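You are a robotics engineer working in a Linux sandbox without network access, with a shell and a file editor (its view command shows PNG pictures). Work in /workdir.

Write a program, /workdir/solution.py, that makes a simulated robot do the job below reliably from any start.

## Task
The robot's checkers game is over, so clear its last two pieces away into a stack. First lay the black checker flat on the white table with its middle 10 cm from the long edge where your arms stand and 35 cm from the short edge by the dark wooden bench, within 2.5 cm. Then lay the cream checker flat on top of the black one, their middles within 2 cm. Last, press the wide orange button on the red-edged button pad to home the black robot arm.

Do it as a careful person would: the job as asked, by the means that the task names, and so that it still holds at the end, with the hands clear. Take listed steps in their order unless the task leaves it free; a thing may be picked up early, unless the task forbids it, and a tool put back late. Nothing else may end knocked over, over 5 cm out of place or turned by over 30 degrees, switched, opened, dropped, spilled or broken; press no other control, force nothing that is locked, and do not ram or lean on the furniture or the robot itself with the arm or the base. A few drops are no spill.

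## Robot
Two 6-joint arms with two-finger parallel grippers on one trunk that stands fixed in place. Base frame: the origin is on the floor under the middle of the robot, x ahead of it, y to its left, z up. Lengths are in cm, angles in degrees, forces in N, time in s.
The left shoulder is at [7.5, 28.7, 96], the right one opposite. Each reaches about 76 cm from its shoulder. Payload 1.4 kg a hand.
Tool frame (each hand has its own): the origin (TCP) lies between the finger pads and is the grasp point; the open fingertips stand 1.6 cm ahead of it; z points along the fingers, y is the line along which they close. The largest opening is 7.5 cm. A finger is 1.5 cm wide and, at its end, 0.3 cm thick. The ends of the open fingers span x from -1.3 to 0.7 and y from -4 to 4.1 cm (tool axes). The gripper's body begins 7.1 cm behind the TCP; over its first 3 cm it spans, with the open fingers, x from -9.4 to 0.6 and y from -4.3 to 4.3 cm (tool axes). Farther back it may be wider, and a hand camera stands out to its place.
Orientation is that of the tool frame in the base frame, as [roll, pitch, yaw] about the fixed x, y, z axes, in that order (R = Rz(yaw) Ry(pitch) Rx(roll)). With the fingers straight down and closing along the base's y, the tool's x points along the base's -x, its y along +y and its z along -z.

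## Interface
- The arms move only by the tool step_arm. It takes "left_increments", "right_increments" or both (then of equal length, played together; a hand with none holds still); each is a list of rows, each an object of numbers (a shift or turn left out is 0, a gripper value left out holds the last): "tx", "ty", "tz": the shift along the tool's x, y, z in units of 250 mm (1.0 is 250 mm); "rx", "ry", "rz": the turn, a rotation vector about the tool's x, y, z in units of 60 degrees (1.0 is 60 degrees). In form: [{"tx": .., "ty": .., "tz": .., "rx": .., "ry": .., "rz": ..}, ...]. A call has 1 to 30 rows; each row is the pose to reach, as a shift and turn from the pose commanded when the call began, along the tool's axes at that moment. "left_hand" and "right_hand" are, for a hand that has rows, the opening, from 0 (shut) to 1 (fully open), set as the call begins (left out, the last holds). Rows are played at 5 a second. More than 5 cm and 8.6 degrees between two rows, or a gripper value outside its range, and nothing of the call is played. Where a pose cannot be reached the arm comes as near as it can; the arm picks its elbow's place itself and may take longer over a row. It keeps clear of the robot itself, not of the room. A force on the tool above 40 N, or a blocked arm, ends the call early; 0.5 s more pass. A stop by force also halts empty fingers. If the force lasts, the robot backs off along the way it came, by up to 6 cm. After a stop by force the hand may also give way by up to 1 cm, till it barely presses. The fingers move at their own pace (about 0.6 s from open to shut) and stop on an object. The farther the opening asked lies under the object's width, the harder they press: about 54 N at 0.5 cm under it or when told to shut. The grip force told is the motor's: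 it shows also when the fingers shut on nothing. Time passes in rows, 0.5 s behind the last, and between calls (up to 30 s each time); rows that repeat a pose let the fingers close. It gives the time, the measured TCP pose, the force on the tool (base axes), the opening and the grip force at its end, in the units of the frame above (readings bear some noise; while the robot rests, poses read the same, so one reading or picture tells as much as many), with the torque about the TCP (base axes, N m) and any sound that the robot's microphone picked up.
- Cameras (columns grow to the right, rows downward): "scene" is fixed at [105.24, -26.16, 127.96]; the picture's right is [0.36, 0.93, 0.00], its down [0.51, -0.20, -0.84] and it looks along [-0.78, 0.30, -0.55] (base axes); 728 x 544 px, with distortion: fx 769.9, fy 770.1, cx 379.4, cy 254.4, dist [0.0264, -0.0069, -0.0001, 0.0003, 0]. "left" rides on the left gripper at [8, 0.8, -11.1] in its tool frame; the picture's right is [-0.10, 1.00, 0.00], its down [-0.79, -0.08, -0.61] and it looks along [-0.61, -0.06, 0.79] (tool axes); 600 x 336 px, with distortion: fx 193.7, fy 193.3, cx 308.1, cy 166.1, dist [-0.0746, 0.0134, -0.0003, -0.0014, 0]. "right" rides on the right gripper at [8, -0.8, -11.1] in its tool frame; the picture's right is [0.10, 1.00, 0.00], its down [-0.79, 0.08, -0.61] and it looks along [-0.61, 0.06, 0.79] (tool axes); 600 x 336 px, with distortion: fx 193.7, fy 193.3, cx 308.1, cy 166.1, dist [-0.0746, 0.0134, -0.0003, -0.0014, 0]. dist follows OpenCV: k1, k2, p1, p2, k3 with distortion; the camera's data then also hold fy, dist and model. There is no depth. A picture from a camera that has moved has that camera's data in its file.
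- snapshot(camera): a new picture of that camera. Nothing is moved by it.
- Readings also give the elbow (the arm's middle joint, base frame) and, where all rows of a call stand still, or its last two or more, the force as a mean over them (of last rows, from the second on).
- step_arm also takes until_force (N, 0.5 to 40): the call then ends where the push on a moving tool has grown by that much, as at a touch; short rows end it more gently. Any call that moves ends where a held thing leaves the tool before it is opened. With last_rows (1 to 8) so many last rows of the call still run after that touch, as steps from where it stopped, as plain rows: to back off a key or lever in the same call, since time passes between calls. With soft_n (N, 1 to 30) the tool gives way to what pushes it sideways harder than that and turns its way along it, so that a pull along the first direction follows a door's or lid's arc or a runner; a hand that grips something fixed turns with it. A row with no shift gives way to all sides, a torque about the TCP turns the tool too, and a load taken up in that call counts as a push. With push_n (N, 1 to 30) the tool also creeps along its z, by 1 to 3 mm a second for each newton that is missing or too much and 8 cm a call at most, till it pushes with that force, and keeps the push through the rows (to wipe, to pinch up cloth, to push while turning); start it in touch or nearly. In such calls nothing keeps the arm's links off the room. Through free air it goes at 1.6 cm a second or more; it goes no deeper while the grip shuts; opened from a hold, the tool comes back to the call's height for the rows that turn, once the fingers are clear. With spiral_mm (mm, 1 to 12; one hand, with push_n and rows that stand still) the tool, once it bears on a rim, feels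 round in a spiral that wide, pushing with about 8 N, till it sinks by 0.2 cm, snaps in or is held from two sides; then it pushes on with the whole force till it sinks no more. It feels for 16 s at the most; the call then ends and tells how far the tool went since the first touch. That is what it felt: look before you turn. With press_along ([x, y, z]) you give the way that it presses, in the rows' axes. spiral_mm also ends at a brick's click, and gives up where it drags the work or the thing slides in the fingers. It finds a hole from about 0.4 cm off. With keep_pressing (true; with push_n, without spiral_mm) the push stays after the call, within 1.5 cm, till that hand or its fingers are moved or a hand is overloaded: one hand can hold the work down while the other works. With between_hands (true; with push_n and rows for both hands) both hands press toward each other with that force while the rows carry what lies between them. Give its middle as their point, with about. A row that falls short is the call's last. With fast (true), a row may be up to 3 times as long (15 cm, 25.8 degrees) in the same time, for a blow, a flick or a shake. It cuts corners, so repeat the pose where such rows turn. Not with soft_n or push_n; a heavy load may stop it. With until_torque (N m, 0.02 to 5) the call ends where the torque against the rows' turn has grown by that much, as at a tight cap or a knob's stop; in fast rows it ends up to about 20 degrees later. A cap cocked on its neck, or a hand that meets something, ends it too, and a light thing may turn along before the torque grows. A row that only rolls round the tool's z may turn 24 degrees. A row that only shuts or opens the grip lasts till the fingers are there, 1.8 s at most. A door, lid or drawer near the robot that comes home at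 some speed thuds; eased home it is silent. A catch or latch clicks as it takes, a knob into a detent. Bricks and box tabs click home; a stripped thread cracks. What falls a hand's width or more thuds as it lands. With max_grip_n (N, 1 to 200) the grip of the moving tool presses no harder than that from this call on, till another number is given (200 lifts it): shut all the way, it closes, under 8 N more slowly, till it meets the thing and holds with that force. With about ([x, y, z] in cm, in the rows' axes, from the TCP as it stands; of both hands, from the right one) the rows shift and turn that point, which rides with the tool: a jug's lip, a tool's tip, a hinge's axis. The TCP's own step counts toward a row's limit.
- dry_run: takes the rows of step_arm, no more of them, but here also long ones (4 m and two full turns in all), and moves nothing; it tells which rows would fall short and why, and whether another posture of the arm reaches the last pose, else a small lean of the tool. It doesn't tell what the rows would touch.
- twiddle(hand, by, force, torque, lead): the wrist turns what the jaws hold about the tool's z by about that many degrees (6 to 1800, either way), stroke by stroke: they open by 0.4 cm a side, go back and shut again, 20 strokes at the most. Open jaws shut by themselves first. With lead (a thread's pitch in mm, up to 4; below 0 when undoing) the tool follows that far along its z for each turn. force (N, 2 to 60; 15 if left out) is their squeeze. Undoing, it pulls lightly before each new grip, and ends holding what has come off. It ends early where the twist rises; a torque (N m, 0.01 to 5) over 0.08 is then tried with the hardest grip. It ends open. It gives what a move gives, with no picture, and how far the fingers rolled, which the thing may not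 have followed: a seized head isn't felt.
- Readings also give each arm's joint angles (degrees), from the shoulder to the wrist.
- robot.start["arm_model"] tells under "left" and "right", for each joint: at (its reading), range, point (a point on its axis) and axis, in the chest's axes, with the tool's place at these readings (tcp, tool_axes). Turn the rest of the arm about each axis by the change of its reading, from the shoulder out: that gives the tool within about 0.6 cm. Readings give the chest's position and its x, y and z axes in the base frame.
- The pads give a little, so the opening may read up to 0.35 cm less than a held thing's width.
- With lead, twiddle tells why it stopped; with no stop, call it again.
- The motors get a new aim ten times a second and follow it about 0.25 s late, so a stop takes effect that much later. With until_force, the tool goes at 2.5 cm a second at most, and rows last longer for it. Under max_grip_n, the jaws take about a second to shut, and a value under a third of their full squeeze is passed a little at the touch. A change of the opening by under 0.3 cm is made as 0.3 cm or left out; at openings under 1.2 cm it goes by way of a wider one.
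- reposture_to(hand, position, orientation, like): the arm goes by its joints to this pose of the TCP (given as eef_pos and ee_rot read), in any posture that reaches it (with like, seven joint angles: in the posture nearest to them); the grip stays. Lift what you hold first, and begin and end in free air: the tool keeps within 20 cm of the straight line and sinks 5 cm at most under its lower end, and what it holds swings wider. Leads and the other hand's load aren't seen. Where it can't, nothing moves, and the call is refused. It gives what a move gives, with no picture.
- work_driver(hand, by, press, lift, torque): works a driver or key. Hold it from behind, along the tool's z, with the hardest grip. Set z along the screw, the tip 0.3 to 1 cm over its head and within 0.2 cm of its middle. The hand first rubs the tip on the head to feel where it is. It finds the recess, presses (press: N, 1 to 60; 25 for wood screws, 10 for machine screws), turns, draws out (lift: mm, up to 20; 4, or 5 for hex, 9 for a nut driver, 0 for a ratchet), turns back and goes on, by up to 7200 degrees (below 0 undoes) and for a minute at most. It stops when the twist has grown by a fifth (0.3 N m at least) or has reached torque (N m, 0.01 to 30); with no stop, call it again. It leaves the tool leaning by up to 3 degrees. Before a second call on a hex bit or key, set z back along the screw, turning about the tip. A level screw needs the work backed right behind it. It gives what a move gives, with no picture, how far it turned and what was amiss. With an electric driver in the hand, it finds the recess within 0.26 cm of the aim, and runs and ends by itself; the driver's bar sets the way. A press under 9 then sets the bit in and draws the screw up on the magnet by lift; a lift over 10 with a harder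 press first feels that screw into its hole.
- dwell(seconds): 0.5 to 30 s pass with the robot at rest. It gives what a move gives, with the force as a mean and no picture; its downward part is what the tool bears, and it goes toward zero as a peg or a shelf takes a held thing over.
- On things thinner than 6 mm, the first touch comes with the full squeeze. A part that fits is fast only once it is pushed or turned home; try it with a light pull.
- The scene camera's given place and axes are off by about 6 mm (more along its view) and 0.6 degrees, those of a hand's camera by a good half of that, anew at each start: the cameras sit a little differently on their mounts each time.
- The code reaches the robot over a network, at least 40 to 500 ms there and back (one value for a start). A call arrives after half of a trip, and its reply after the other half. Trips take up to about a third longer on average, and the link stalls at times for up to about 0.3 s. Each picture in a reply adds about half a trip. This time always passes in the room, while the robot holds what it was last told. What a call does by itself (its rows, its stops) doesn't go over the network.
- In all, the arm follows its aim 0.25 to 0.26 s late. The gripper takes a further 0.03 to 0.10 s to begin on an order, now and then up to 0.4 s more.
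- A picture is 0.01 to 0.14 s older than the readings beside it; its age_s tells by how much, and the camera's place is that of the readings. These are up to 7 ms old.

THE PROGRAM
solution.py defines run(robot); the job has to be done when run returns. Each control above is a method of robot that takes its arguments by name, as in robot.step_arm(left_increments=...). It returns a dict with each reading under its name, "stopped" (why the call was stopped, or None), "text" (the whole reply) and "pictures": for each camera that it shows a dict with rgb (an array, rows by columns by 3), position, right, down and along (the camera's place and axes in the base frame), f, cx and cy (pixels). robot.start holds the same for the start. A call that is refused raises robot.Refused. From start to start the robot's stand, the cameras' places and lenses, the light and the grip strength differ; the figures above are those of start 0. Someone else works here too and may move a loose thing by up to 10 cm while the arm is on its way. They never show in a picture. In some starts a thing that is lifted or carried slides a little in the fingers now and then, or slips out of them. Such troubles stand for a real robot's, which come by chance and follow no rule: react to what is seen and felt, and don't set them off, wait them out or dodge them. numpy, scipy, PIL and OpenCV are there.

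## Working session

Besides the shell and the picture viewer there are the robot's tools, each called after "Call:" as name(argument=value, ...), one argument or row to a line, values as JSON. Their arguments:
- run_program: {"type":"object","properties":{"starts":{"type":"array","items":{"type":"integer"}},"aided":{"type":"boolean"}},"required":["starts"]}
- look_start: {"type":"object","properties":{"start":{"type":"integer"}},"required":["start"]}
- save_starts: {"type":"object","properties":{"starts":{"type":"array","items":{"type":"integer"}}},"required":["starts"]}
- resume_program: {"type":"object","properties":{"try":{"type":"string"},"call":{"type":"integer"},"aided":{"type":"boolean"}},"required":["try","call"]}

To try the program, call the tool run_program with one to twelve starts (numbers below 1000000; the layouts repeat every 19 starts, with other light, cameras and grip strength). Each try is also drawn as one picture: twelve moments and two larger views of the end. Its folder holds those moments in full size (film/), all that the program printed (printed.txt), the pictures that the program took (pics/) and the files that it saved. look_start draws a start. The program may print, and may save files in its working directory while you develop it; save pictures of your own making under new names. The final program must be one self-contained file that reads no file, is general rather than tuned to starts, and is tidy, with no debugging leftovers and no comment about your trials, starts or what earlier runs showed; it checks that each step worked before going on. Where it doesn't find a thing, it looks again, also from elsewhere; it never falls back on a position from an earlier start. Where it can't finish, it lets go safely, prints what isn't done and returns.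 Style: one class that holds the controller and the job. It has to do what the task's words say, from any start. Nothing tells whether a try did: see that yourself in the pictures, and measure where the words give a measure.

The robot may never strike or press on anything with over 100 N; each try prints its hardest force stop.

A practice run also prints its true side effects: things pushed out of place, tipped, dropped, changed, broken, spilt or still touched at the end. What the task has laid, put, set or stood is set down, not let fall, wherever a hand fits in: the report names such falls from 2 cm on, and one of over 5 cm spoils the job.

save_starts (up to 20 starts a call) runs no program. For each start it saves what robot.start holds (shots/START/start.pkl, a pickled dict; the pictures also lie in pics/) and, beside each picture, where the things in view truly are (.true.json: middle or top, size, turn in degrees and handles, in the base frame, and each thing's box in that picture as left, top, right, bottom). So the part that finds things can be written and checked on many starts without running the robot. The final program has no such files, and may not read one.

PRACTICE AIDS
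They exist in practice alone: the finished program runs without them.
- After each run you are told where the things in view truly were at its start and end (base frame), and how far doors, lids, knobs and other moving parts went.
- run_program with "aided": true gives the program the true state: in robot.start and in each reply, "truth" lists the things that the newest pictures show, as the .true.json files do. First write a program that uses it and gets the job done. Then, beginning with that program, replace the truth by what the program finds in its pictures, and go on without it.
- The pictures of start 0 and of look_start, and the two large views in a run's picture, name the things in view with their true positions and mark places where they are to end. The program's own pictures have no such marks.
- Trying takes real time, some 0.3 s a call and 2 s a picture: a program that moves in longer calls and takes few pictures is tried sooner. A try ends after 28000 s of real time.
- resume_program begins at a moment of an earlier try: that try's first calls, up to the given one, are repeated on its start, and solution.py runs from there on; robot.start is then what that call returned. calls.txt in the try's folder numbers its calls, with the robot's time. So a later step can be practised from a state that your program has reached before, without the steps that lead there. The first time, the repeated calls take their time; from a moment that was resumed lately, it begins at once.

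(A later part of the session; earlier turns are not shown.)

```bash
cd /workdir && cat work/main.py
```

```text
"""Stack the black and the cream checker on the table, then press the orange home button.

The chequered board serves as a gauge: every picture is fitted to its squares, which ties the cameras,
the fingertips and all that is seen to one frame. Lengths are in cm, angles in degrees.
"""
from itertools import product
from types import SimpleNamespace

import cv2
import numpy as np
from scipy import ndimage
from scipy.optimize import least_squares
from scipy.spatial.transform import Rotation

UP = np.array([0.0, 0.0, 1.0])
SIDE = {"left": 1, "right": -1}

# The job.
FROM_LONG_EDGE, FROM_SHORT_EDGE = 10.0, 35.0
GOAL_TOLERANCE, STACK_TOLERANCE = 1.3, 0.7

# Sizes of the things.
SQUARE, BOARD_HALF, BOARD_HEIGHT, RIM_HEIGHT = 2.775, 12.5, 1.8, 0.2
RADIUS, THICKNESS = 1.05, 0.55
BUTTON_HEIGHT = 3.1

# The hand, in the tool frame.
TIP = np.array([0.5, 0.0, 1.55])
TIP_HALF_THICKNESS, TIP_AT_TOUCH = 0.17, 0.1
WRIST = np.array([-4.4, 0.0, -24.05])
WIDE_OPEN, GRASP_OPEN = 7.5, 3.6
STEEPEST_TILT = 48

# How far each joint is led ahead of its aim to overcome its friction, in long moves and in fine steps.
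LEAD = np.array([0.15, 0.75, 0, 0.5, 0.3, 0.15, 0.2])
FINE_LEAD = np.array([0.1, 0.7, 0, 0, 0.15, 0, 0])

# Rings on which a checker's outline is probed, in parts of its size.
INSIDE, OUTSIDE = (0.25, 0.52, 0.72, 0.88), (1.06, 1.22, 1.5, 1.9)


# Geometry

def spin(vector):
    return Rotation.from_rotvec(vector, degrees=True).as_matrix()


def turn(angle):
    return spin(angle * UP)


def rotvec(matrix):
    return Rotation.from_matrix(matrix).as_rotvec(degrees=True)


def apart(a, b):
    return np.linalg.norm((a - b)[..., :2], axis=-1)


def grid(reach, step):
    line = np.arange(-round(reach / step), round(reach / step) + 1) * step
    x, y = np.meshgrid(line, line, indexing="ij")
    return np.stack([x, y, 0 * x], -1)


def box(*spans):
    return np.array(list(product(*spans)), float)


def tool(heading, tilt):
    """Tool axes with the fingers leaning from straight down toward heading, closing across it."""
    return turn(heading) @ spin([0, -tilt, 0]) @ np.diag([-1.0, 1, -1])


def kinematics(model, angles):
    """TCP, tool axes and Jacobian of an arm in the chest's axes."""
    rotation, shift, joints = np.eye(3), np.zeros(3), []
    for at, point, axis, angle in zip(model["at"], np.array(model["point"]), np.array(model["axis"]), angles):
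        joints.append((rotation @ point + shift, rotation @ axis))
        step = spin(axis * (angle - at))
        shift, rotation = shift + rotation @ (point - step @ point), rotation @ step
    tcp = rotation @ model["tcp"] + shift
    jacobian = np.array([np.r_[np.radians(np.cross(axis, tcp - point)), axis] for point, axis in joints]).T
    return tcp, rotation @ np.transpose(model["tool_axes"]), jacobian


def board_distance(board, points):
    """How far points lie from the board's middle, measured square to its sides."""
    return np.abs((points - board.centre) @ board.axes)[..., :2].max(-1)


def floor_under(board, points):
    """Height of the board's field or of the table under points."""
    return board.centre[2] - BOARD_HEIGHT * (board_distance(board, points) > BOARD_HALF)


def lying_at(board, points):
    """Middle of a checker that lies flat at each of points."""
    return np.concatenate([points[..., :2], floor_under(board, points)[..., None] + THICKNESS / 2], -1)


# Pictures

def make_view(picture):
    rgb = np.asarray(picture["rgb"], np.float32)
    u, _, vt = np.linalg.svd(np.column_stack([picture["right"], picture["down"], picture["along"]]))
    free = np.zeros(rgb.shape[:2], np.float32)
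    free[2:-2, 2:-2] = 1
    return SimpleNamespace(
        rgb=rgb, grey=rgb.mean(2), free=free, place=np.array(picture["position"], float), axes=u @ vt,
        focal=np.array([picture["f"], picture.get("fy", picture["f"])]),
        middle=np.array([picture["cx"], picture["cy"]]), dist=picture.get("dist", [0] * 5))


def moved(view, rotation=np.eye(3), pivot=0.0, shift=0.0):
    place = pivot + rotation @ (view.place - pivot) + shift
    return SimpleNamespace(**{**vars(view), "place": place, "axes": rotation @ view.axes})


def project(view, points):
    seen = (points - view.place) @ view.axes
    depth = np.maximum(seen[..., 2], 1e-3)
    x, y = np.clip(seen[..., 0] / depth, -3, 3), np.clip(seen[..., 1] / depth, -3, 3)
    k1, k2, p1, p2, k3 = view.dist
    r2 = x * x + y * y
    gain = 1 + r2 * (k1 + r2 * (k2 + r2 * k3))
    column = x * gain + 2 * p1 * x * y + p2 * (r2 + 2 * x * x)
    row = y * gain + p1 * (r2 + 2 * y * y) + 2 * p2 * x * y
    return np.stack([column, row], -1) * view.focal + view.middle


def sample(image, pixels):
    return cv2.remap(image, pixels.astype(np.float32), None, cv2.INTER_LINEAR)


def in_sight(view, pixels):
    return sample(view.free, pixels) > 0.99


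def hide(view, points):
    """Mark what the hull of points covers as not to be looked at."""
    cv2.fillConvexPoly(view.free, cv2.convexHull(np.round(project(view, points)).astype(np.int32)), 0)


def hide_fingers(view, tcp, axes, width):
    finger = np.array([[0.5, -0.1, 1.7], [0.5, 0.4, 1.7], [-0.9, -0.1, 1.7], [1, 1.5, -2],
                       [1.6, -0.1, -6], [1.6, 2.4, -6], [-3, -0.1, -6]]) + [0, width / 2, 0]
    palm = np.r_[box((-4, 2), (-5, 5), [-6.3]), box([1], (-5, 5), [-12])]
    for part in (finger, finger * [1, -1, 1], palm):
        hide(view, tcp + part @ axes.T)


def find_fingertip(grey, guess):
    """Pixel of the dark finger's point near guess, or None if it does not stand out clearly."""
    left, top = np.round(guess).astype(int) - 16
    window = cv2.resize(grey[top:top + 32, left:left + 32], None, fx=8, fy=8, interpolation=cv2.INTER_CUBIC)
    dark, bright = np.percentile(window, 3), np.median(window[:64])
    labels, _ = ndimage.label(window < (dark + bright) / 2)
    rows, columns = np.nonzero(labels == np.bincount(labels[-1], minlength=2)[1:].argmax() + 1)
    if bright < dark + 50 or len(rows) < 200 or rows.min() < 8:
        return None
    point = columns[rows < rows.min() + 24]
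    if np.ptp(point) > 56:
        return None
    return np.array([left + (point.mean() + 0.5) / 8, top + rows.min() / 8]) - 0.5


def find_mount(view, tcp, axes, width):
    """How far a hand's camera sits off its given place (tool axes), by where it sees the fingertips."""
    tips = tcp + (TIP + box([0], (-1, 1), [0]) * (width / 2 + TIP_HALF_THICKNESS)) @ axes.T
    seen = [find_fingertip(view.grey, guess) for guess in project(view, tips)]
    if any(pixel is None for pixel in seen):
        return None
    fit = least_squares(lambda x: (project(moved(view, shift=axes @ x), tips) - seen).ravel(), np.zeros(3))
    return fit.x if np.abs(fit.fun).max() < 1.1 and np.linalg.norm(fit.x) < 1.8 else None


def match_board(view, board, reach):
    """Score and size of the shift of the board, within reach, that best meets the crossings of its squares."""
    cell = SQUARE / 8
    steps = int(reach / cell)
    pixels = project(view, board.centre + grid((26 + steps) * cell, cell) @ board.axes.T)
    image, free = np.log(cv2.blur(sample(view.grey, pixels), (3, 3)) + 25), in_sight(view, pixels)
    a, b, c, d = image[:-4, :-4], image[4:, 4:], image[:-4, 4:], image[4:, :-4]
    free = free[:-4, :-4] & free[4:, 4:] & free[:-4, 4:] & free[4:, :-4]
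    crossing = [free * (np.clip(contrast / 0.4, 0, 1) - 0.35)
                for contrast in (np.minimum(a, b) - np.maximum(c, d), np.minimum(c, d) - np.maximum(a, b))]
    size = 2 * steps + 1
    score = sum(crossing[(i + j) % 2][8 * i:8 * i + size, 8 * j:8 * j + size] for i in range(7) for j in range(7))
    score = cv2.blur(score.astype(np.float32), (3, 3))
    i, j = np.unravel_index(score.argmax(), score.shape)
    return score[i, j], board.axes @ [i - steps, j - steps, 0] * cell


def square_edges(board):
    """Points on the sides of the light squares, and the way into the square at each."""
    sides = np.array([[1.0, 0, 0], [-1, 0, 0], [0, 1, 0], [0, -1, 0]])
    edges = [(np.array([i - 3.5, j - 3.5, 0]) - inward / 2 + along * inward[[1, 0, 2]], inward)
             for i, j, inward, along in product(range(8), range(8), sides, (-0.27, 0, 0.27)) if (i + j) % 2 == 0]
    points, inwards = map(np.array, zip(*edges))
    return board.centre + SQUARE * points @ board.axes.T, inwards @ board.axes.T


def align(view, board):
    """The view posed so that the squares' sides fall on the edges in its picture, or None if they don't."""
    points, inwards = square_edges(board)
    grey = cv2.GaussianBlur(view.grey, (0, 0), 0.6)
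    across = np.linspace(-1, 1, 25)
    for span, least_pixels in ((1.0, 9), (0.8, 7), (0.6, 0), (0.45, 0), (0.4, 0)):
        pixels = project(view, points)
        along = project(view, points + 0.1 * np.cross(inwards, UP)) - pixels
        along /= np.linalg.norm(along, axis=1, keepdims=True) + 1e-9
        normal = along[:, ::-1] * [1, -1]
        scale = 10 * np.sum((project(view, points + 0.1 * inwards) - pixels) * normal, 1)
        normal, scale = normal * np.sign(scale)[:, None], np.abs(scale)
        half = np.maximum(scale * span, 2.0)[:, None]
        lines = pixels[:, None] + (half * across)[..., None] * normal[:, None]
        profile = sum(sample(grey, lines + side * along[:, None]) for side in (-1, 0, 1)) / 3
        slope = np.gradient(profile, axis=1) * 12 / half
        peak, steepest = slope.argmax(1), slope.max(1)
        weight = np.maximum(slope - 0.6 * steepest[:, None], 0) * (np.abs(np.arange(25) - peak[:, None]) * half < 24)
        edges = pixels + normal * average(across * half, weight)
        usable = in_sight(view, lines).all(1)
        usable &= scale * SQUARE > max(4.5, min(least_pixels, np.median(scale * SQUARE)))
        good = usable & (peak > 1) & (peak < 23) & (steepest > 4)
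        good &= profile[:, -4:].mean(1) > profile[:, :4].mean(1) + 8
        if good.sum() < 30:
            return None

        def misfit(x):
            seen = project(moved(view, spin(x[:3]), board.centre, x[3:]), points[good])
            return np.r_[np.sum((seen - edges[good]) * normal[good], 1), 0.3 * x]

        fit = least_squares(misfit, np.zeros(6), loss="cauchy", f_scale=1.5 * span ** 2)
        view = moved(view, spin(fit.x[:3]), board.centre, fit.x[3:])
    hits = np.sum(np.abs(fit.fun[:-6]) < 0.6)
    misses = usable.sum() - hits
    view.quality = hits - misses
    return view if hits > max(60, 3 * misses) else None


def register(view, board, pivot, angles, reach):
    """Poses of the view near its own that fit the board."""
    guesses = []
    for vector in product(angles, repeat=3):
        guess = moved(view, spin(vector), pivot)
        score, shift = match_board(guess, board, reach)
        guesses.append((score, moved(guess, shift=-shift)))
    guesses.sort(key=lambda entry: -entry[0])
    return [fit for fit in (align(guess, board) for _, guess in [(0, view)] + guesses[:4]) if fit]


def find_board(view, near, heights, reach):
    """The board within reach of near, as this view places it, or None."""
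    guesses = []
    for height, heading in product(heights, range(-90, 90, 2)):
        guess = SimpleNamespace(centre=np.r_[near[:2], height], axes=turn(heading))
        score, shift = match_board(view, guess, reach)
        guess.centre += shift
        guesses.append((score, guess))
    guesses.sort(key=lambda entry: -entry[0])
    fits = [(fit, guess) for fit, guess in ((align(view, guess), guess) for _, guess in guesses[:10]) if fit]
    if not fits:
        return None
    fit, guess = max(fits, key=lambda entry: entry[0].quality)
    twist = view.axes @ fit.axes.T
    return SimpleNamespace(centre=view.place + twist @ (guess.centre - fit.place),
                           axes=turn(rotvec(twist)[2]) @ guess.axes)


def find_edge(view, start, heading):
    """The table's edge that is met on going from start toward heading: a point on it and its normal, or None."""
    outward, along = np.meshgrid(np.arange(0, 60, 0.15), np.arange(-20, 20, 0.5), indexing="ij")
    strongest, edge = 45, None
    for angle in np.arange(-12, 12.1, 0.5):
        normal, tangent, _ = turn(heading + angle).T
        pixels = project(view, start + outward[..., None] * normal + along[..., None] * tangent)
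        grey, free = sample(view.grey, pixels), in_sight(view, pixels)
        step = ((grey[:-4] - grey[4:]) * free[:-4] * free[4:]).mean(1)
        if step.max() > strongest:
            strongest, edge = step.max(), (start + outward[step.argmax() + 2, 0] * normal, normal)
    return edge


def find_button(view, near, reach):
    """Middle of the wide orange button on the level of near, or None."""
    spots = near + grid(reach, 0.1)
    pixels = project(view, spots)
    red, green, blue = np.moveaxis(sample(view.rgb, pixels), -1, 0)
    hue = (green - blue) / np.maximum(red - blue, 1)
    orange = (red - blue > np.maximum(0.3 * red, 35)) & (hue > 0.2) & (hue < 0.65) & in_sight(view, pixels)
    orange = ndimage.binary_opening(ndimage.binary_closing(orange, np.ones((7, 7))), np.ones((5, 5)))
    found = []
    for contour in cv2.findContours(orange.astype(np.uint8), cv2.RETR_EXTERNAL, cv2.CHAIN_APPROX_NONE)[0]:
        (column, row), sides, _ = cv2.minAreaRect(contour)
        if 14 < min(sides) < 33 and 48 < max(sides) < 66 and cv2.contourArea(contour) > 0.7 * np.prod(sides):
            found.append(spots[round(row), round(column)])
    return min(found, key=lambda spot: apart(spot, near), default=None)


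def average(values, weights, least=1e-6):
    return (values * weights).sum(1, keepdims=True) / np.maximum(weights.sum(1, keepdims=True), least)


def outlines(view, middles, count):
    """Rings of count points in and around the outline that a checker at each of middles shows to the view."""
    angles = np.arange(count) * 2 * np.pi / count
    ring = np.column_stack([np.cos(angles), np.sin(angles), 0 * angles])
    far_side = np.tanh(3 * (middles - view.place) @ ring.T / apart(middles, view.place)[:, None])
    outline = RADIUS * ring + far_side[..., None] * UP * (THICKNESS / 2 - 0.05)
    rings = np.reshape(INSIDE + OUTSIDE, (-1, 1, 1)) * outline[:, None]
    return middles[:, None] + rings.reshape(len(middles), -1, 3)


def backdrop(view, board, points):
    """Which points the view sees before a light square or the table, and which before a dark square."""
    rays, eye = (points - view.place) @ board.axes, (view.place - board.centre) @ board.axes
    face, foot = (eye[:2] + rays[..., :2] * (level - eye[2]) / rays[..., 2:] for level in (0, -BOARD_HEIGHT))
    cells = face / SQUARE
    square = (np.abs(cells).max(-1) < 4) & (np.abs(cells - np.round(cells)).min(-1) > 0.04)
    dark = np.floor(cells).sum(-1) % 2 == 1
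    table = np.minimum(np.abs(face).max(-1), np.abs(foot).max(-1)) > BOARD_HALF + 0.3
    return square & ~dark | table, square & dark


def checker_scores(view, board, colour, middles, count):
    """How well a checker at each of middles explains the picture: its colour fills the outline and ends there."""
< truncated lines 329-580 >
...e(self, hand):
        """Find how the hand's camera sits, by its fingertips before the bare table, and fit it to the board."""
        self.park(self.other(hand))
        brightest = 0
        for sideways in (24, 30, 16, 36):
            place = self.board.centre + [-9, sideways * SIDE[hand], 13]
            self.travel(hand, [(place, tool(0, 36))], opening=WIDE_OPEN)
            view, _ = self.picture(hand)
            view.grey = brightest = np.maximum(brightest, view.grey)
            mount = find_mount(view, *self.true_pose(hand), self.width(hand))
            if mount is not None:
                self.eyes[hand].mount += mount
                break
        for view in self.overviews(hand):
            if self.eyes[hand].fitted:
                return view
        raise RuntimeError(f"the {hand} hand's camera does not see the board")

    def overviews(self, hand):
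        for back, sideways, height in ((21, 29, 16), (21, 36, 20), (17, 16, 14), (24, 44, 22)):
            self.travel(hand, [(self.board.centre + [-back, sideways * SIDE[hand], height], tool(0, 20))])
            yield self.look(hand)

    def find_goal(self, view):
        """Measure the black checker's place off the table's edges; tells whether the view showed both."""
        start = self.board.centre + [0, BOARD_HALF + 7, -BOARD_HEIGHT]
        long_edge, short_edge = find_edge(view, start, 180), find_edge(view, start, 90)
        if not long_edge or not short_edge or abs(long_edge[1] @ short_edge[1]) > 0.06:
            return False
        normals = [long_edge[1], short_edge[1], UP]
        levels = [long_edge[0] @ normals[0] - FROM_LONG_EDGE, short_edge[0] @ normals[1] - FROM_SHORT_EDGE,
                  start[2] + THICKNESS / 2]
        self.goal = np.linalg.solve(normals, levels)
        return True

    def survey(self):
        """Find the board and the goal."""
        self.park("right")
        self.look("scene")
        for sideways in (0, -14, 14):
            if self.board is None:
                self.travel("left", [(self.base("left") + [34, sideways - 14, -2], tool(0, 20))])
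                self.look("left")
        if self.board is None:
            raise RuntimeError("the board is not to be seen")
        if not self.find_goal(self.prepare("left")) and not any(map(self.find_goal, self.overviews("left"))):
            raise RuntimeError("the table's edges are not to be seen")

    def spot(self, view, colour, reach):
        """Where the view shows a checker within reach of its last place, or None."""
        near = self.places.get(colour, self.board.centre)
        if colour == "cream" and "black" in self.places:
            black = self.places["black"]
            place = find_checker(view, self.board, colour, black, 2, black[2] + THICKNESS)
            if place is not None and apart(place, black) < 1.5:
                return place
        return find_checker(view, self.board, colour, near, reach)

    def take_stock(self, hand):
        """Find both checkers afresh."""
        found, peeps = set(), False
        for count, view in enumerate(self.views(hand, self.places.get("black", self.board.centre))):
            for colour, reach in product(("black", "cream"), (3, 18 if count < 3 else 32)):
                place = None if colour in found else self.spot(view, colour, reach)
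                if place is not None:
                    self.places[colour] = place
                    found.add(colour)
            if "cream" in found and "black" in self.places and self.on_black():
                peeps = peeps or shows_black(view, self.places["black"])
            if len(found) == 2 or peeps and count > 0:
                return
        raise RuntimeError("a checker is not to be seen")

    def on_black(self):
        return apart(self.places["cream"], self.places["black"]) < 1.5

    # Handling the checkers

    def intrusion(self, colour, aim, axes):
        """How deep the open fingers at aim would reach into the board or the other checker."""
        finger = np.array([[0, 0, 0], [0, 0.5, 0], [-1.2, 0.5, 0], [0.3, 0.9, -1.5], [-1.7, 0.9, -1.5]])
        finger = finger + [0, GRASP_OPEN / 2, 0]
        points = aim + np.r_[finger, finger * [1, -1, 1]] @ axes.T
        rim = np.abs(board_distance(self.board, points) - (4 * SQUARE + BOARD_HALF) / 2) < 0.7
        ground = floor_under(self.board, points) + RIM_HEIGHT * rim
        other = self.places["cream" if colour == "black" else "black"]
        ground = np.where(apart(points, other) < RADIUS + 0.3, other[2] + THICKNESS / 2, ground)
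        return np.max(ground - points[:, 2])

    def plan_grasp(self, hand, colour, target):
        """Heading, tilt and fingertip place for taking a checker so that it can be laid flat at target."""
        place, grasps = self.places[colour], []
        for swing in (0, -15, 15, -30, 30, -45, 45, -60, 60, -75, 75):
            heading = self.bearing(hand, place) + swing
            tilt = max(self.tilt_for(hand, place, heading), self.tilt_for(hand, target))
            if tilt <= STEEPEST_TILT:
                ahead = np.interp(tilt, [12, 43], [-0.25, 0.19])
                aim = place + turn(heading) @ [ahead, 0, TIP_AT_TOUCH - THICKNESS / 2]
                cost = max(self.intrusion(colour, aim, tool(heading, tilt)), RIM_HEIGHT) + abs(swing) / 1000
                grasps.append((cost, heading, tilt, aim))
        return min(grasps, key=lambda grasp: grasp[0])[1:] if grasps else None

    def still_there(self, hand, colour, within):
        """Look whether a checker lies where it was thought, and note where it is."""
        view, before = self.look(hand), self.places[colour]
        place = self.spot(view, colour, 2)
        if place is None:
            return False
        self.places[colour] = place
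        return np.linalg.norm(place - before) < within

    def holds(self, hand):
        return 1.6 < self.width(hand) < 2.5

    def pick(self, hand, colour, target, deeper):
        """Take a checker by its sides and lift it a little; tells whether the hand has it."""
        heading, tilt, aim = self.plan_grasp(hand, colour, target)
        axes, offset = tool(heading, tilt), aim - self.places[colour] - deeper * UP
        hover = np.r_[aim[:2], self.board.centre[2] + 6] - turn(heading) @ [2, 0, 0]
        if not (self.travel(hand, [(hover, axes)], opening=GRASP_OPEN) and self.still_there(hand, colour, 1)):
            return False
        aim = self.places[colour] + offset
        above = [(aim + 3.5 * UP, axes), (aim + 1.4 * UP, axes)]
        if not (self.travel(hand, above, 1.2) and self.still_there(hand, colour, 0.7)):
            return False
        aim = self.places[colour] + offset
        for again in (False, True):
            if again:
                self.nudge(hand, self.tip(hand) + UP)
            self.lower(hand, aim)
            self.look(hand)
            if np.all(np.abs((self.tip(hand) - aim) @ turn(heading)) < [0.3, 0.55, 0.38]):
                break
        else:
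            return False
        self.rest(hand, 8, opening=0, max_grip_n=20)
        if self.holds(hand):
            grip = (self.tip(hand) - self.places[colour]) @ turn(heading) * [1, 0, 1]
            self.held = SimpleNamespace(hand=hand, colour=colour, tilt=tilt, grip=grip)
            self.travel(hand, [(np.r_[aim[:2], max(aim[2], self.board.centre[2]) + 2.2], axes)], 0.8)
        return self.check_hold(hand)

    def check_hold(self, hand):
        """Whether the hand still has its checker; if not, that is to be looked for below the fingers."""
        if self.held and not self.holds(hand):
            self.places[self.held.colour], self.held = lying_at(self.board, self.tip(hand)), None
        return self.held is not None

    def carry(self, hand, target):
        """Take the held checker over target, low above the board; tells whether the hand still has it."""
        heading = self.bearing(hand, target)
        place = np.r_[(target + turn(heading) @ self.held.grip)[:2], self.board.centre[2] + 1.8]
        arrived = self.travel(hand, [(place, tool(heading, self.held.tilt))], 1.2)
        if self.check_hold(hand) and not arrived:
            raise RuntimeError("the way is blocked: " + str(self.now["stopped"]))
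        return self.held is not None

    def set_down(self, hand, target):
        """Lower the held checker onto target and let go of it there."""
        heading = self.bearing(hand, target)
        aim = target + turn(heading) @ self.held.grip
        self.travel(hand, [(aim + 1.4 * UP, tool(heading, self.held.tilt))], 1.2)
        if self.check_hold(hand):
            self.lower(hand, aim)
        if self.check_hold(hand):
            self.places[self.held.colour], self.held = target, None
            self.rest(hand, 3, opening=GRASP_OPEN)

    def aside(self):
        """A free spot near the goal where the cream checker can wait."""
        spots = lying_at(self.board, self.goal + box((-4, 0, 4), (-6, 6), [0]))
        room = np.minimum(apart(spots, self.places["black"]), board_distance(self.board, spots) - BOARD_HALF + 3)
        return spots[room.argmax()]

    def route(self, colour, target):
        """The hand that takes a checker, and how far toward target it can bring it."""
        place = self.places[colour]
        for share, hand in product((1, 0.8, 0.6, 0.4), SIDE):
            stop = target if share == 1 else lying_at(self.board, place + share * (target - place))
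            on_rim = abs(board_distance(self.board, stop) - BOARD_HALF) < 3
            crowded = min(apart(stop, lying) for lying in self.places.values()) < 3.5
            if (share == 1 or not on_rim and not crowded) and self.plan_grasp(hand, colour, stop):
                return hand, stop
        raise RuntimeError(f"the {colour} checker is out of reach")

    def bring(self, colour, target, deeper):
        """One try at laying a checker at target; gives the hand that made it."""
        hand, stop = self.route(colour, target)
        if not self.eyes[hand].fitted:
            self.prepare(hand)
        self.park(self.other(hand))
        if self.pick(hand, colour, stop, deeper) and self.carry(hand, stop):
            if apart(stop, self.places["black"]) > 1 or colour == "black":
                self.look(hand)
            elif self.still_there(hand, "black", 1):
                stop = self.places["black"] + THICKNESS * UP
            else:
                stop = self.aside()
                self.carry(hand, stop)
            if self.held:
                self.set_down(hand, stop)
        if self.width(hand) < GRASP_OPEN - 0.3:
            self.rest(hand, 3, opening=GRASP_OPEN)
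        self.withdraw(hand)
        return hand

    def stack(self):
        """Look and make the next move till the black checker lies at the goal with the cream one on it."""
        hand, tries = "left", {"black": 0, "cream": 0}
        while True:
            self.take_stock(hand)
            black, cream = self.places["black"], self.places["cream"]
            self.done = int(apart(black, self.goal) < GOAL_TOLERANCE)
            if self.done and apart(cream, black) < STACK_TOLERANCE:
                self.done = 2
                return
            if self.done:
                colour, target = "cream", black + THICKNESS * UP
            elif self.on_black() or apart(cream, self.goal) < 3.5:
                colour, target = "cream", self.aside()
            else:
                colour, target = "black", self.goal
            if tries[colour] == 8:
                raise RuntimeError(f"the {colour} checker could not be laid")
            hand = self.bring(colour, target, (0, 0, 0.12, 0.24)[tries[colour] % 4])
            tries[colour] += 1

    # Pressing the button

    def find_home(self, hand):
        near = self.board.centre + [-6, -BOARD_HALF - 6, BUTTON_HEIGHT - BOARD_HEIGHT - 0.25]
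        for view in self.views(hand, near):
            button = find_button(view, near, 35)
            if button is not None:
                return button
        raise RuntimeError("the home button is not to be seen")

    def press(self, hand, button):
        """One try at pressing the button with the shut fingers; tells whether it clicked."""
        heading, tilt = self.bearing(hand, button), self.tilt_for(hand, button, least=24)
        if tilt > STEEPEST_TILT:
            raise RuntimeError("the home button is out of reach")
        for height, stride in ((6, 2.5), (2, 1.2)):
            if not self.travel(hand, [(button + height * UP, tool(heading, tilt))], stride, opening=0):
                return False
            before, button = button, find_button(self.look(hand), button, 6)
            if button is None or apart(button, before) > 1.5:
                return False
        top = button + turn(heading) @ [-0.2, 0, 0.25 + TIP_AT_TOUCH]
        for depth in (-0.7, -0.2, 0.2, 0.5, 0.8, 1.1, 1.4):
            pressing = self.nudge(hand, top - depth * UP)
            if "click" in str(self.now.get("heard")):
                self.nudge(hand, top - (depth + 0.25) * UP)
                return True
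            if not pressing:
                break
        return False

    def press_home(self, hand):
        if not self.eyes[hand].fitted:
            self.prepare(hand)
        self.park(self.other(hand))
        for _ in range(4):
            clicked = self.press(hand, self.find_home(hand))
            self.withdraw(hand)
            if clicked:
                self.park(hand)
                return
        raise RuntimeError("the home button did not click")

    # The job

    def stands(self):
        """Whether a fresh look shows the stack at the goal."""
        self.take_stock("left")
        black, cream = self.places["black"], self.places["cream"]
        return apart(black, self.goal) < GOAL_TOLERANCE + 0.5 and apart(cream, black) < STACK_TOLERANCE + 0.2

    def let_go(self):
        """Lay down what is held right where it is, and take the hands away."""
        if self.held:
            hand = self.held.hand
            self.set_down(hand, lying_at(self.board, self.tip(hand)))
        for hand in SIDE:
            if self.board and self.tip(hand)[2] < self.board.centre[2] + 4:
                self.withdraw(hand)
            self.park(hand)

    def run(self):
        try:
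            self.survey()
            for _ in range(3):
                self.stack()
                self.press_home("right")
                if self.stands():
                    self.done = 3
                    break
                self.done = 0
        except (RuntimeError, self.robot.Refused) as trouble:
            print("Stopped:", trouble)
        try:
            self.let_go()
        except self.robot.Refused as trouble:
            print("The hands could not be taken away:", trouble)
        print("Not done: " + "; ".join(self.to_do[self.done:]) if self.done < 3 else "The job is done.")


def run(robot):
    CheckerStacker(robot).run()
```

```bash
cd /workdir && cat work/devtail.py work/mk.sh; ls runs | tail -20; cat runs/010_start24/out.txt
```

```text
# ---- development harness ----
import pickle, traceback, sys
np.set_printoptions(precision=2, suppress=True, linewidth=220)
OUT = open('out.txt', 'w')
def say(*a): print(*a, file=OUT, flush=True)
class Proxy:
    def __init__(s, robot):
        s.r = robot; s.start = robot.start; s.Refused = robot.Refused; s.log = [('start', robot.start)]; s.truth = None; s.n = 0
    def tag(s):
        f = sys._getframe(2); names = []
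        while f: names.append(f.f_code.co_name); f = f.f_back
        return '<'.join([n for n in names if n in vars(CheckerStacker) and n not in ('play', 'picture', 'run', 'look')][:3])
    def step_arm(s, **k):
        r = s.r.step_arm(**k); s.n += 1; s.log.append((s.tag(), r))
        if r['stopped']: say('STOP', r['stopped'])
        if r.get('heard'): say('HEARD', r['heard'])
        return r
    def snapshot(s, **k):
        r = s.r.snapshot(**k); s.n += 1; r['tag'] = s.tag(); s.log.append(('snap', r)); s.truth = r.get('truth'); return r
class Dev(CheckerStacker):
    def rel(s, p): return p - s.board.centre
    def true(s):
        t = s.robot.truth or []
        b = [x for x in t if x['name'] == 'checkers board']
        if b: s.tb = np.r_[b[0]['centre'][:2], 75.8] + turn(b[0]['yaw']) @ [6.3, 0, 0]
        return ' '.join(f"{np.array(x['centre']) - s.tb}t{x['tilt']}" for x in t if x['name'] == 'checker')
    def look(s, c):
        old = s.board
        v = super().look(c); e = s.eyes[c]
        s.robot.log[-1][1]['posed'] = (v.place, v.axes, s.board and (s.board.centre.copy(), s.board.axes), v.free.astype(bool))
        say(f'  [{s.robot.n}] look', c, getattr(v, 'quality', '-'), e.shift, rotvec(e.twist), s.true(), ('BOARD', s.board.centre, rotvec(s.board.axes)[2]) if s.board is not old else '')
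        return v
    def prepare(s, h):
        v = super().prepare(h); say('MOUNT', h, s.eyes[h].mount); return v
    def survey(s):
        super().survey(); say('GOAL', s.rel(s.goal))
    def take_stock(s, h):
        super().take_stock(h); say('STOCK', {k: s.rel(p) for k, p in s.places.items()})
    def still_there(s, h, c, w):
        r = super().still_there(h, c, w); say('  there', r, s.rel(s.places[c])); return r
    def plan_grasp(s, h, c, t):
        r = super().plan_grasp(h, c, t); s.plan = r; return r
    def pick(s, h, c, t, d):
        p = s.plan_grasp(h, c, t); say('PICK', h, c, round(p[0] - s.bearing(h, s.places[c])), p[1], d)
        r = super().pick(h, c, t, d); say('PICKED' if r else 'MISSED', s.width(h), s.held and s.held.grip, s.rel(s.tip(h))); return r
    def nudge(s, h, t, boost=1.):
        r = super().nudge(h, t, boost); say('   nudge', s.rel(t)[2].round(2), (s.tip(h) - t) @ turn(s.bearing(h, t)), s.now[h + '_force'][2]); return r
    def rest(s, h, rows=1, **k):
        r = super().rest(h, rows, **k); say('   rest', s.rel(s.tip(h)), s.width(h), s.now[h + '_gripper_force']); return r
    def carry(s, h, t):
        r = super().carry(h, t); say('CARRIED' if r else 'SLIPPED', s.width(h), s.rel(s.tip(h))); return r
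    def press(s, h, b):
        r = super().press(h, b); say('PRESSED' if r else 'NOCLICK', s.rel(b)); return r
def run(robot):
    p = Proxy(robot)
    try: JOB(p)
    finally: pickle.dump(p.log, open('log.pkl', 'wb'))
def JOB(p): Dev(p).run()
cd /workdir; cat work/main.py work/devtail.py $1 > solution.py; python -c "import ast;ast.parse(open('solution.py').read())"
007_start1
007_start8
008_start0
008_start2
008_start3
008_start4
008_start6
008_start7
009_start20
009_start21
009_start22
009_start23
009_start24
009_start25
009_start26
009_start27
010_start24
010_start25
010_start27
010_start30
  [2] look scene 280 [-0.84  0.24  0.73] [-0.26 -0.92 -0.  ] [-6.9  4.2  0.3]t0 [-9.7  9.7  0.3]t0 ('BOARD', array([66.76, -0.82, 75.32]), np.float64(0.256791903860928))
  [6] look left 248 [-0.82  0.08 -0.36] [0.93 1.44 0.05] [-6.9  4.2  0.3]t0 [-9.7  9.7  0.3]t0 
MOUNT left [-0.56 -0.12  0.83]
GOAL [-7.12 21.73 -1.52]
  [7] look scene - [-0.84  0.24  0.73] [-0.26 -0.92 -0.  ] [-6.9  4.2  0.3]t0 [-9.7  9.7  0.3]t0 
STOCK {'black': array([-6.88,  4.13,  0.28]), 'cream': array([-9.71,  9.67,  0.28])}
PICK left black 0 36 0
  [9] look left 251 [-0.29  0.81 -1.03] [1.73 1.13 0.58] [-6.9  4.2  0.3]t0 [-9.7  9.7  0.3]t0 
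  there True [-6.92  4.17  0.28]
  [11] look left 210 [-0.26  0.82 -1.05] [1.61 1.03 0.43] [-6.9  4.2  0.3]t0 [-9.7  9.7  0.3]t0 
  there True [-6.96  4.17  0.28]
   nudge 0.65 [0.09 0.1  0.33] 2.6
   nudge 0.25 [0.09 0.08 0.26] 1.5
   nudge 0.1 [0.11 0.11 0.34] 2.5
   nudge 0.1 [0.08 0.13 0.18] 1.1
   nudge 0.1 [-0.01  0.11  0.01] 2.3
   rest [-6.7   4.29  0.22] 3.59 0.4
  [18] look left 159 [-0.34  0.67 -1.13] [1.56 1.13 0.33] [-6.9  4.2  0.3]t0 [-9.7  9.7  0.3]t0 
   rest [-6.74  4.17  0.14] 1.99 16.5
PICKED 1.99 [ 0.19  0.   -0.14] [-6.93  4.17  2.15]
CARRIED 1.99 [-7.17 21.75  1.46]
  [22] look left 172 [-0.69  0.34 -0.97] [1.04 1.58 0.14] [-7.5 21.4  1.6]t1 [-9.7  9.7  0.3]t0 
   nudge -1.11 [-0.22 -0.21  0.04] 2.5
   nudge -1.51 [-0.17 -0.19 -0.01] 1.7
   nudge -1.66 [-0.17 -0.18  0.03] 2.1
   rest [-7.13 21.53 -1.59] 1.99 17.2
   rest [-7.15 21.47 -1.58] 3.59 0.0
  [30] look scene - [-0.84  0.24  0.73] [-0.26 -0.92 -0.  ] [-7.1 21.5 -1.5]t0 [-9.7  9.7  0.3]t0 
STOCK {'black': array([-7.16, 21.36, -1.52]), 'cream': array([-9.67,  9.59,  0.28])}
PICK left cream 0 26 0
  [32] look left 210 [-0.41  0.75 -0.77] [1.56 1.07 0.48] [-7.1 21.5 -1.5]t0 [-9.7  9.7  0.3]t0 
  there True [-9.47  9.71  0.28]
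  [34] look left 164 [-0.37  0.85 -0.76] [1.55 1.12 0.49] [-7.1 21.5 -1.5]t0 [-9.7  9.7  0.3]t0 
  there True [-9.76  9.71  0.28]
   nudge 0.65 [-0.08  0.24 -0.14] 1.3
   nudge 0.25 [-0.08  0.23  0.17] 1.8
   nudge 0.1 [-0.07  0.22  0.31] 3.1
   nudge 0.1 [-0.06  0.21  0.31] 3.6
   nudge 0.1 [-0.07  0.2   0.3 ] 3.9
   rest [-9.76 10.    0.48] 3.59 0.1
  [41] look left 144 [-0.46  0.79 -0.79] [1.54 1.18 0.43] [-7.1 21.5 -1.5]t0 [-9.7  9.7  0.3]t0 
   rest [-9.86 10.1   0.45] 1.99 17.0
PICKED 1.99 [-0.24  0.    0.18] [-10.15   9.93   1.97]
CARRIED 1.99 [-7.48 21.45  1.35]
  [45] look left 229 [-0.76  0.6  -0.77] [1.09 1.61 0.02] [-7.1 21.6 -1.5]t0 [-7.5 21.   1.1]t1 
  there True [-7.16 21.78 -1.52]
   nudge -0.25 [-0.3  -0.07 -0.24] 1.1
   nudge -0.65 [-0.12 -0.04 -0.  ] 1.8
   nudge -0.8 [-0.04 -0.01  0.07] 1.3
   rest [-7.44 21.76 -0.68] 1.99 16.9
   rest [-7.46 21.73 -0.7 ] 3.59 0.0
  [53] look scene - [-0.84  0.24  0.73] [-0.26 -0.92 -0.  ] [-7.1 21.6 -1.5]t0 [-7.1 21.6 -1. ]t0 ('BOARD', array([66.77, -1.07, 75.32]), np.float64(0.25776468320194035))
  [54] look left 279 [-0.7   0.42 -0.68] [1.09 1.6  0.22] [-7.1 21.6 -1.5]t0 [-7.1 21.6 -1. ]t0 
STOCK {'black': array([-7.17, 22.02, -1.52]), 'cream': array([-7.17, 21.65, -0.97])}
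  [59] look right 254 [-0.36  0.33 -0.76] [-0.59  1.91  2.17] [-7.1 21.6 -1.5]t0 [-7.1 21.6 -1. ]t0 
MOUNT right [-0.21 -0.28  0.59]
  [60] look scene - [-0.84  0.24  0.73] [-0.26 -0.92 -0.  ] [-7.1 21.6 -1.5]t0 [-7.1 21.6 -1. ]t0 
  [62] look right 356 [-0.36 -0.21 -0.79] [-1.22  2.1   1.83] [-7.1 21.6 -1.5]t0 [-7.1 21.6 -1. ]t0 
  [64] look right 307 [-0.35 -0.25 -0.75] [-1.36  1.98  1.84] [-7.1 21.6 -1.5]t0 [-7.1 21.6 -1. ]t0 
   nudge 2.1 [ 0.1  -0.1   0.19] 1.9
   nudge 1.6 [ 0.03 -0.04  0.18] 1.7
   nudge 1.2 [ 0.1  -0.04  0.31] 2.5
   nudge 0.9 [ 0.12 -0.04  0.53] 2.9
HEARD click
   nudge 0.6 [ 0.11 -0.06  0.65] 4.0
   nudge 0.35 [ 0.12 -0.05  0.84] 4.8
PRESSED [ -9.5  -20.3    1.05]
  [73] look scene - [-0.84  0.24  0.73] [-0.26 -0.92 -0.  ] [-7.1 21.6 -1.5]t0 [-7.1 21.6 -1. ]t0 
  [74] look left 158 [-0.14  0.   -0.46] [ 0.03  1.55 -0.66] [-7.1 21.6 -1.5]t0 [-7.1 21.6 -1. ]t0 
STOCK {'black': array([-7.17, 22.02, -1.52]), 'cream': array([-7.17, 21.69, -0.97])}
```

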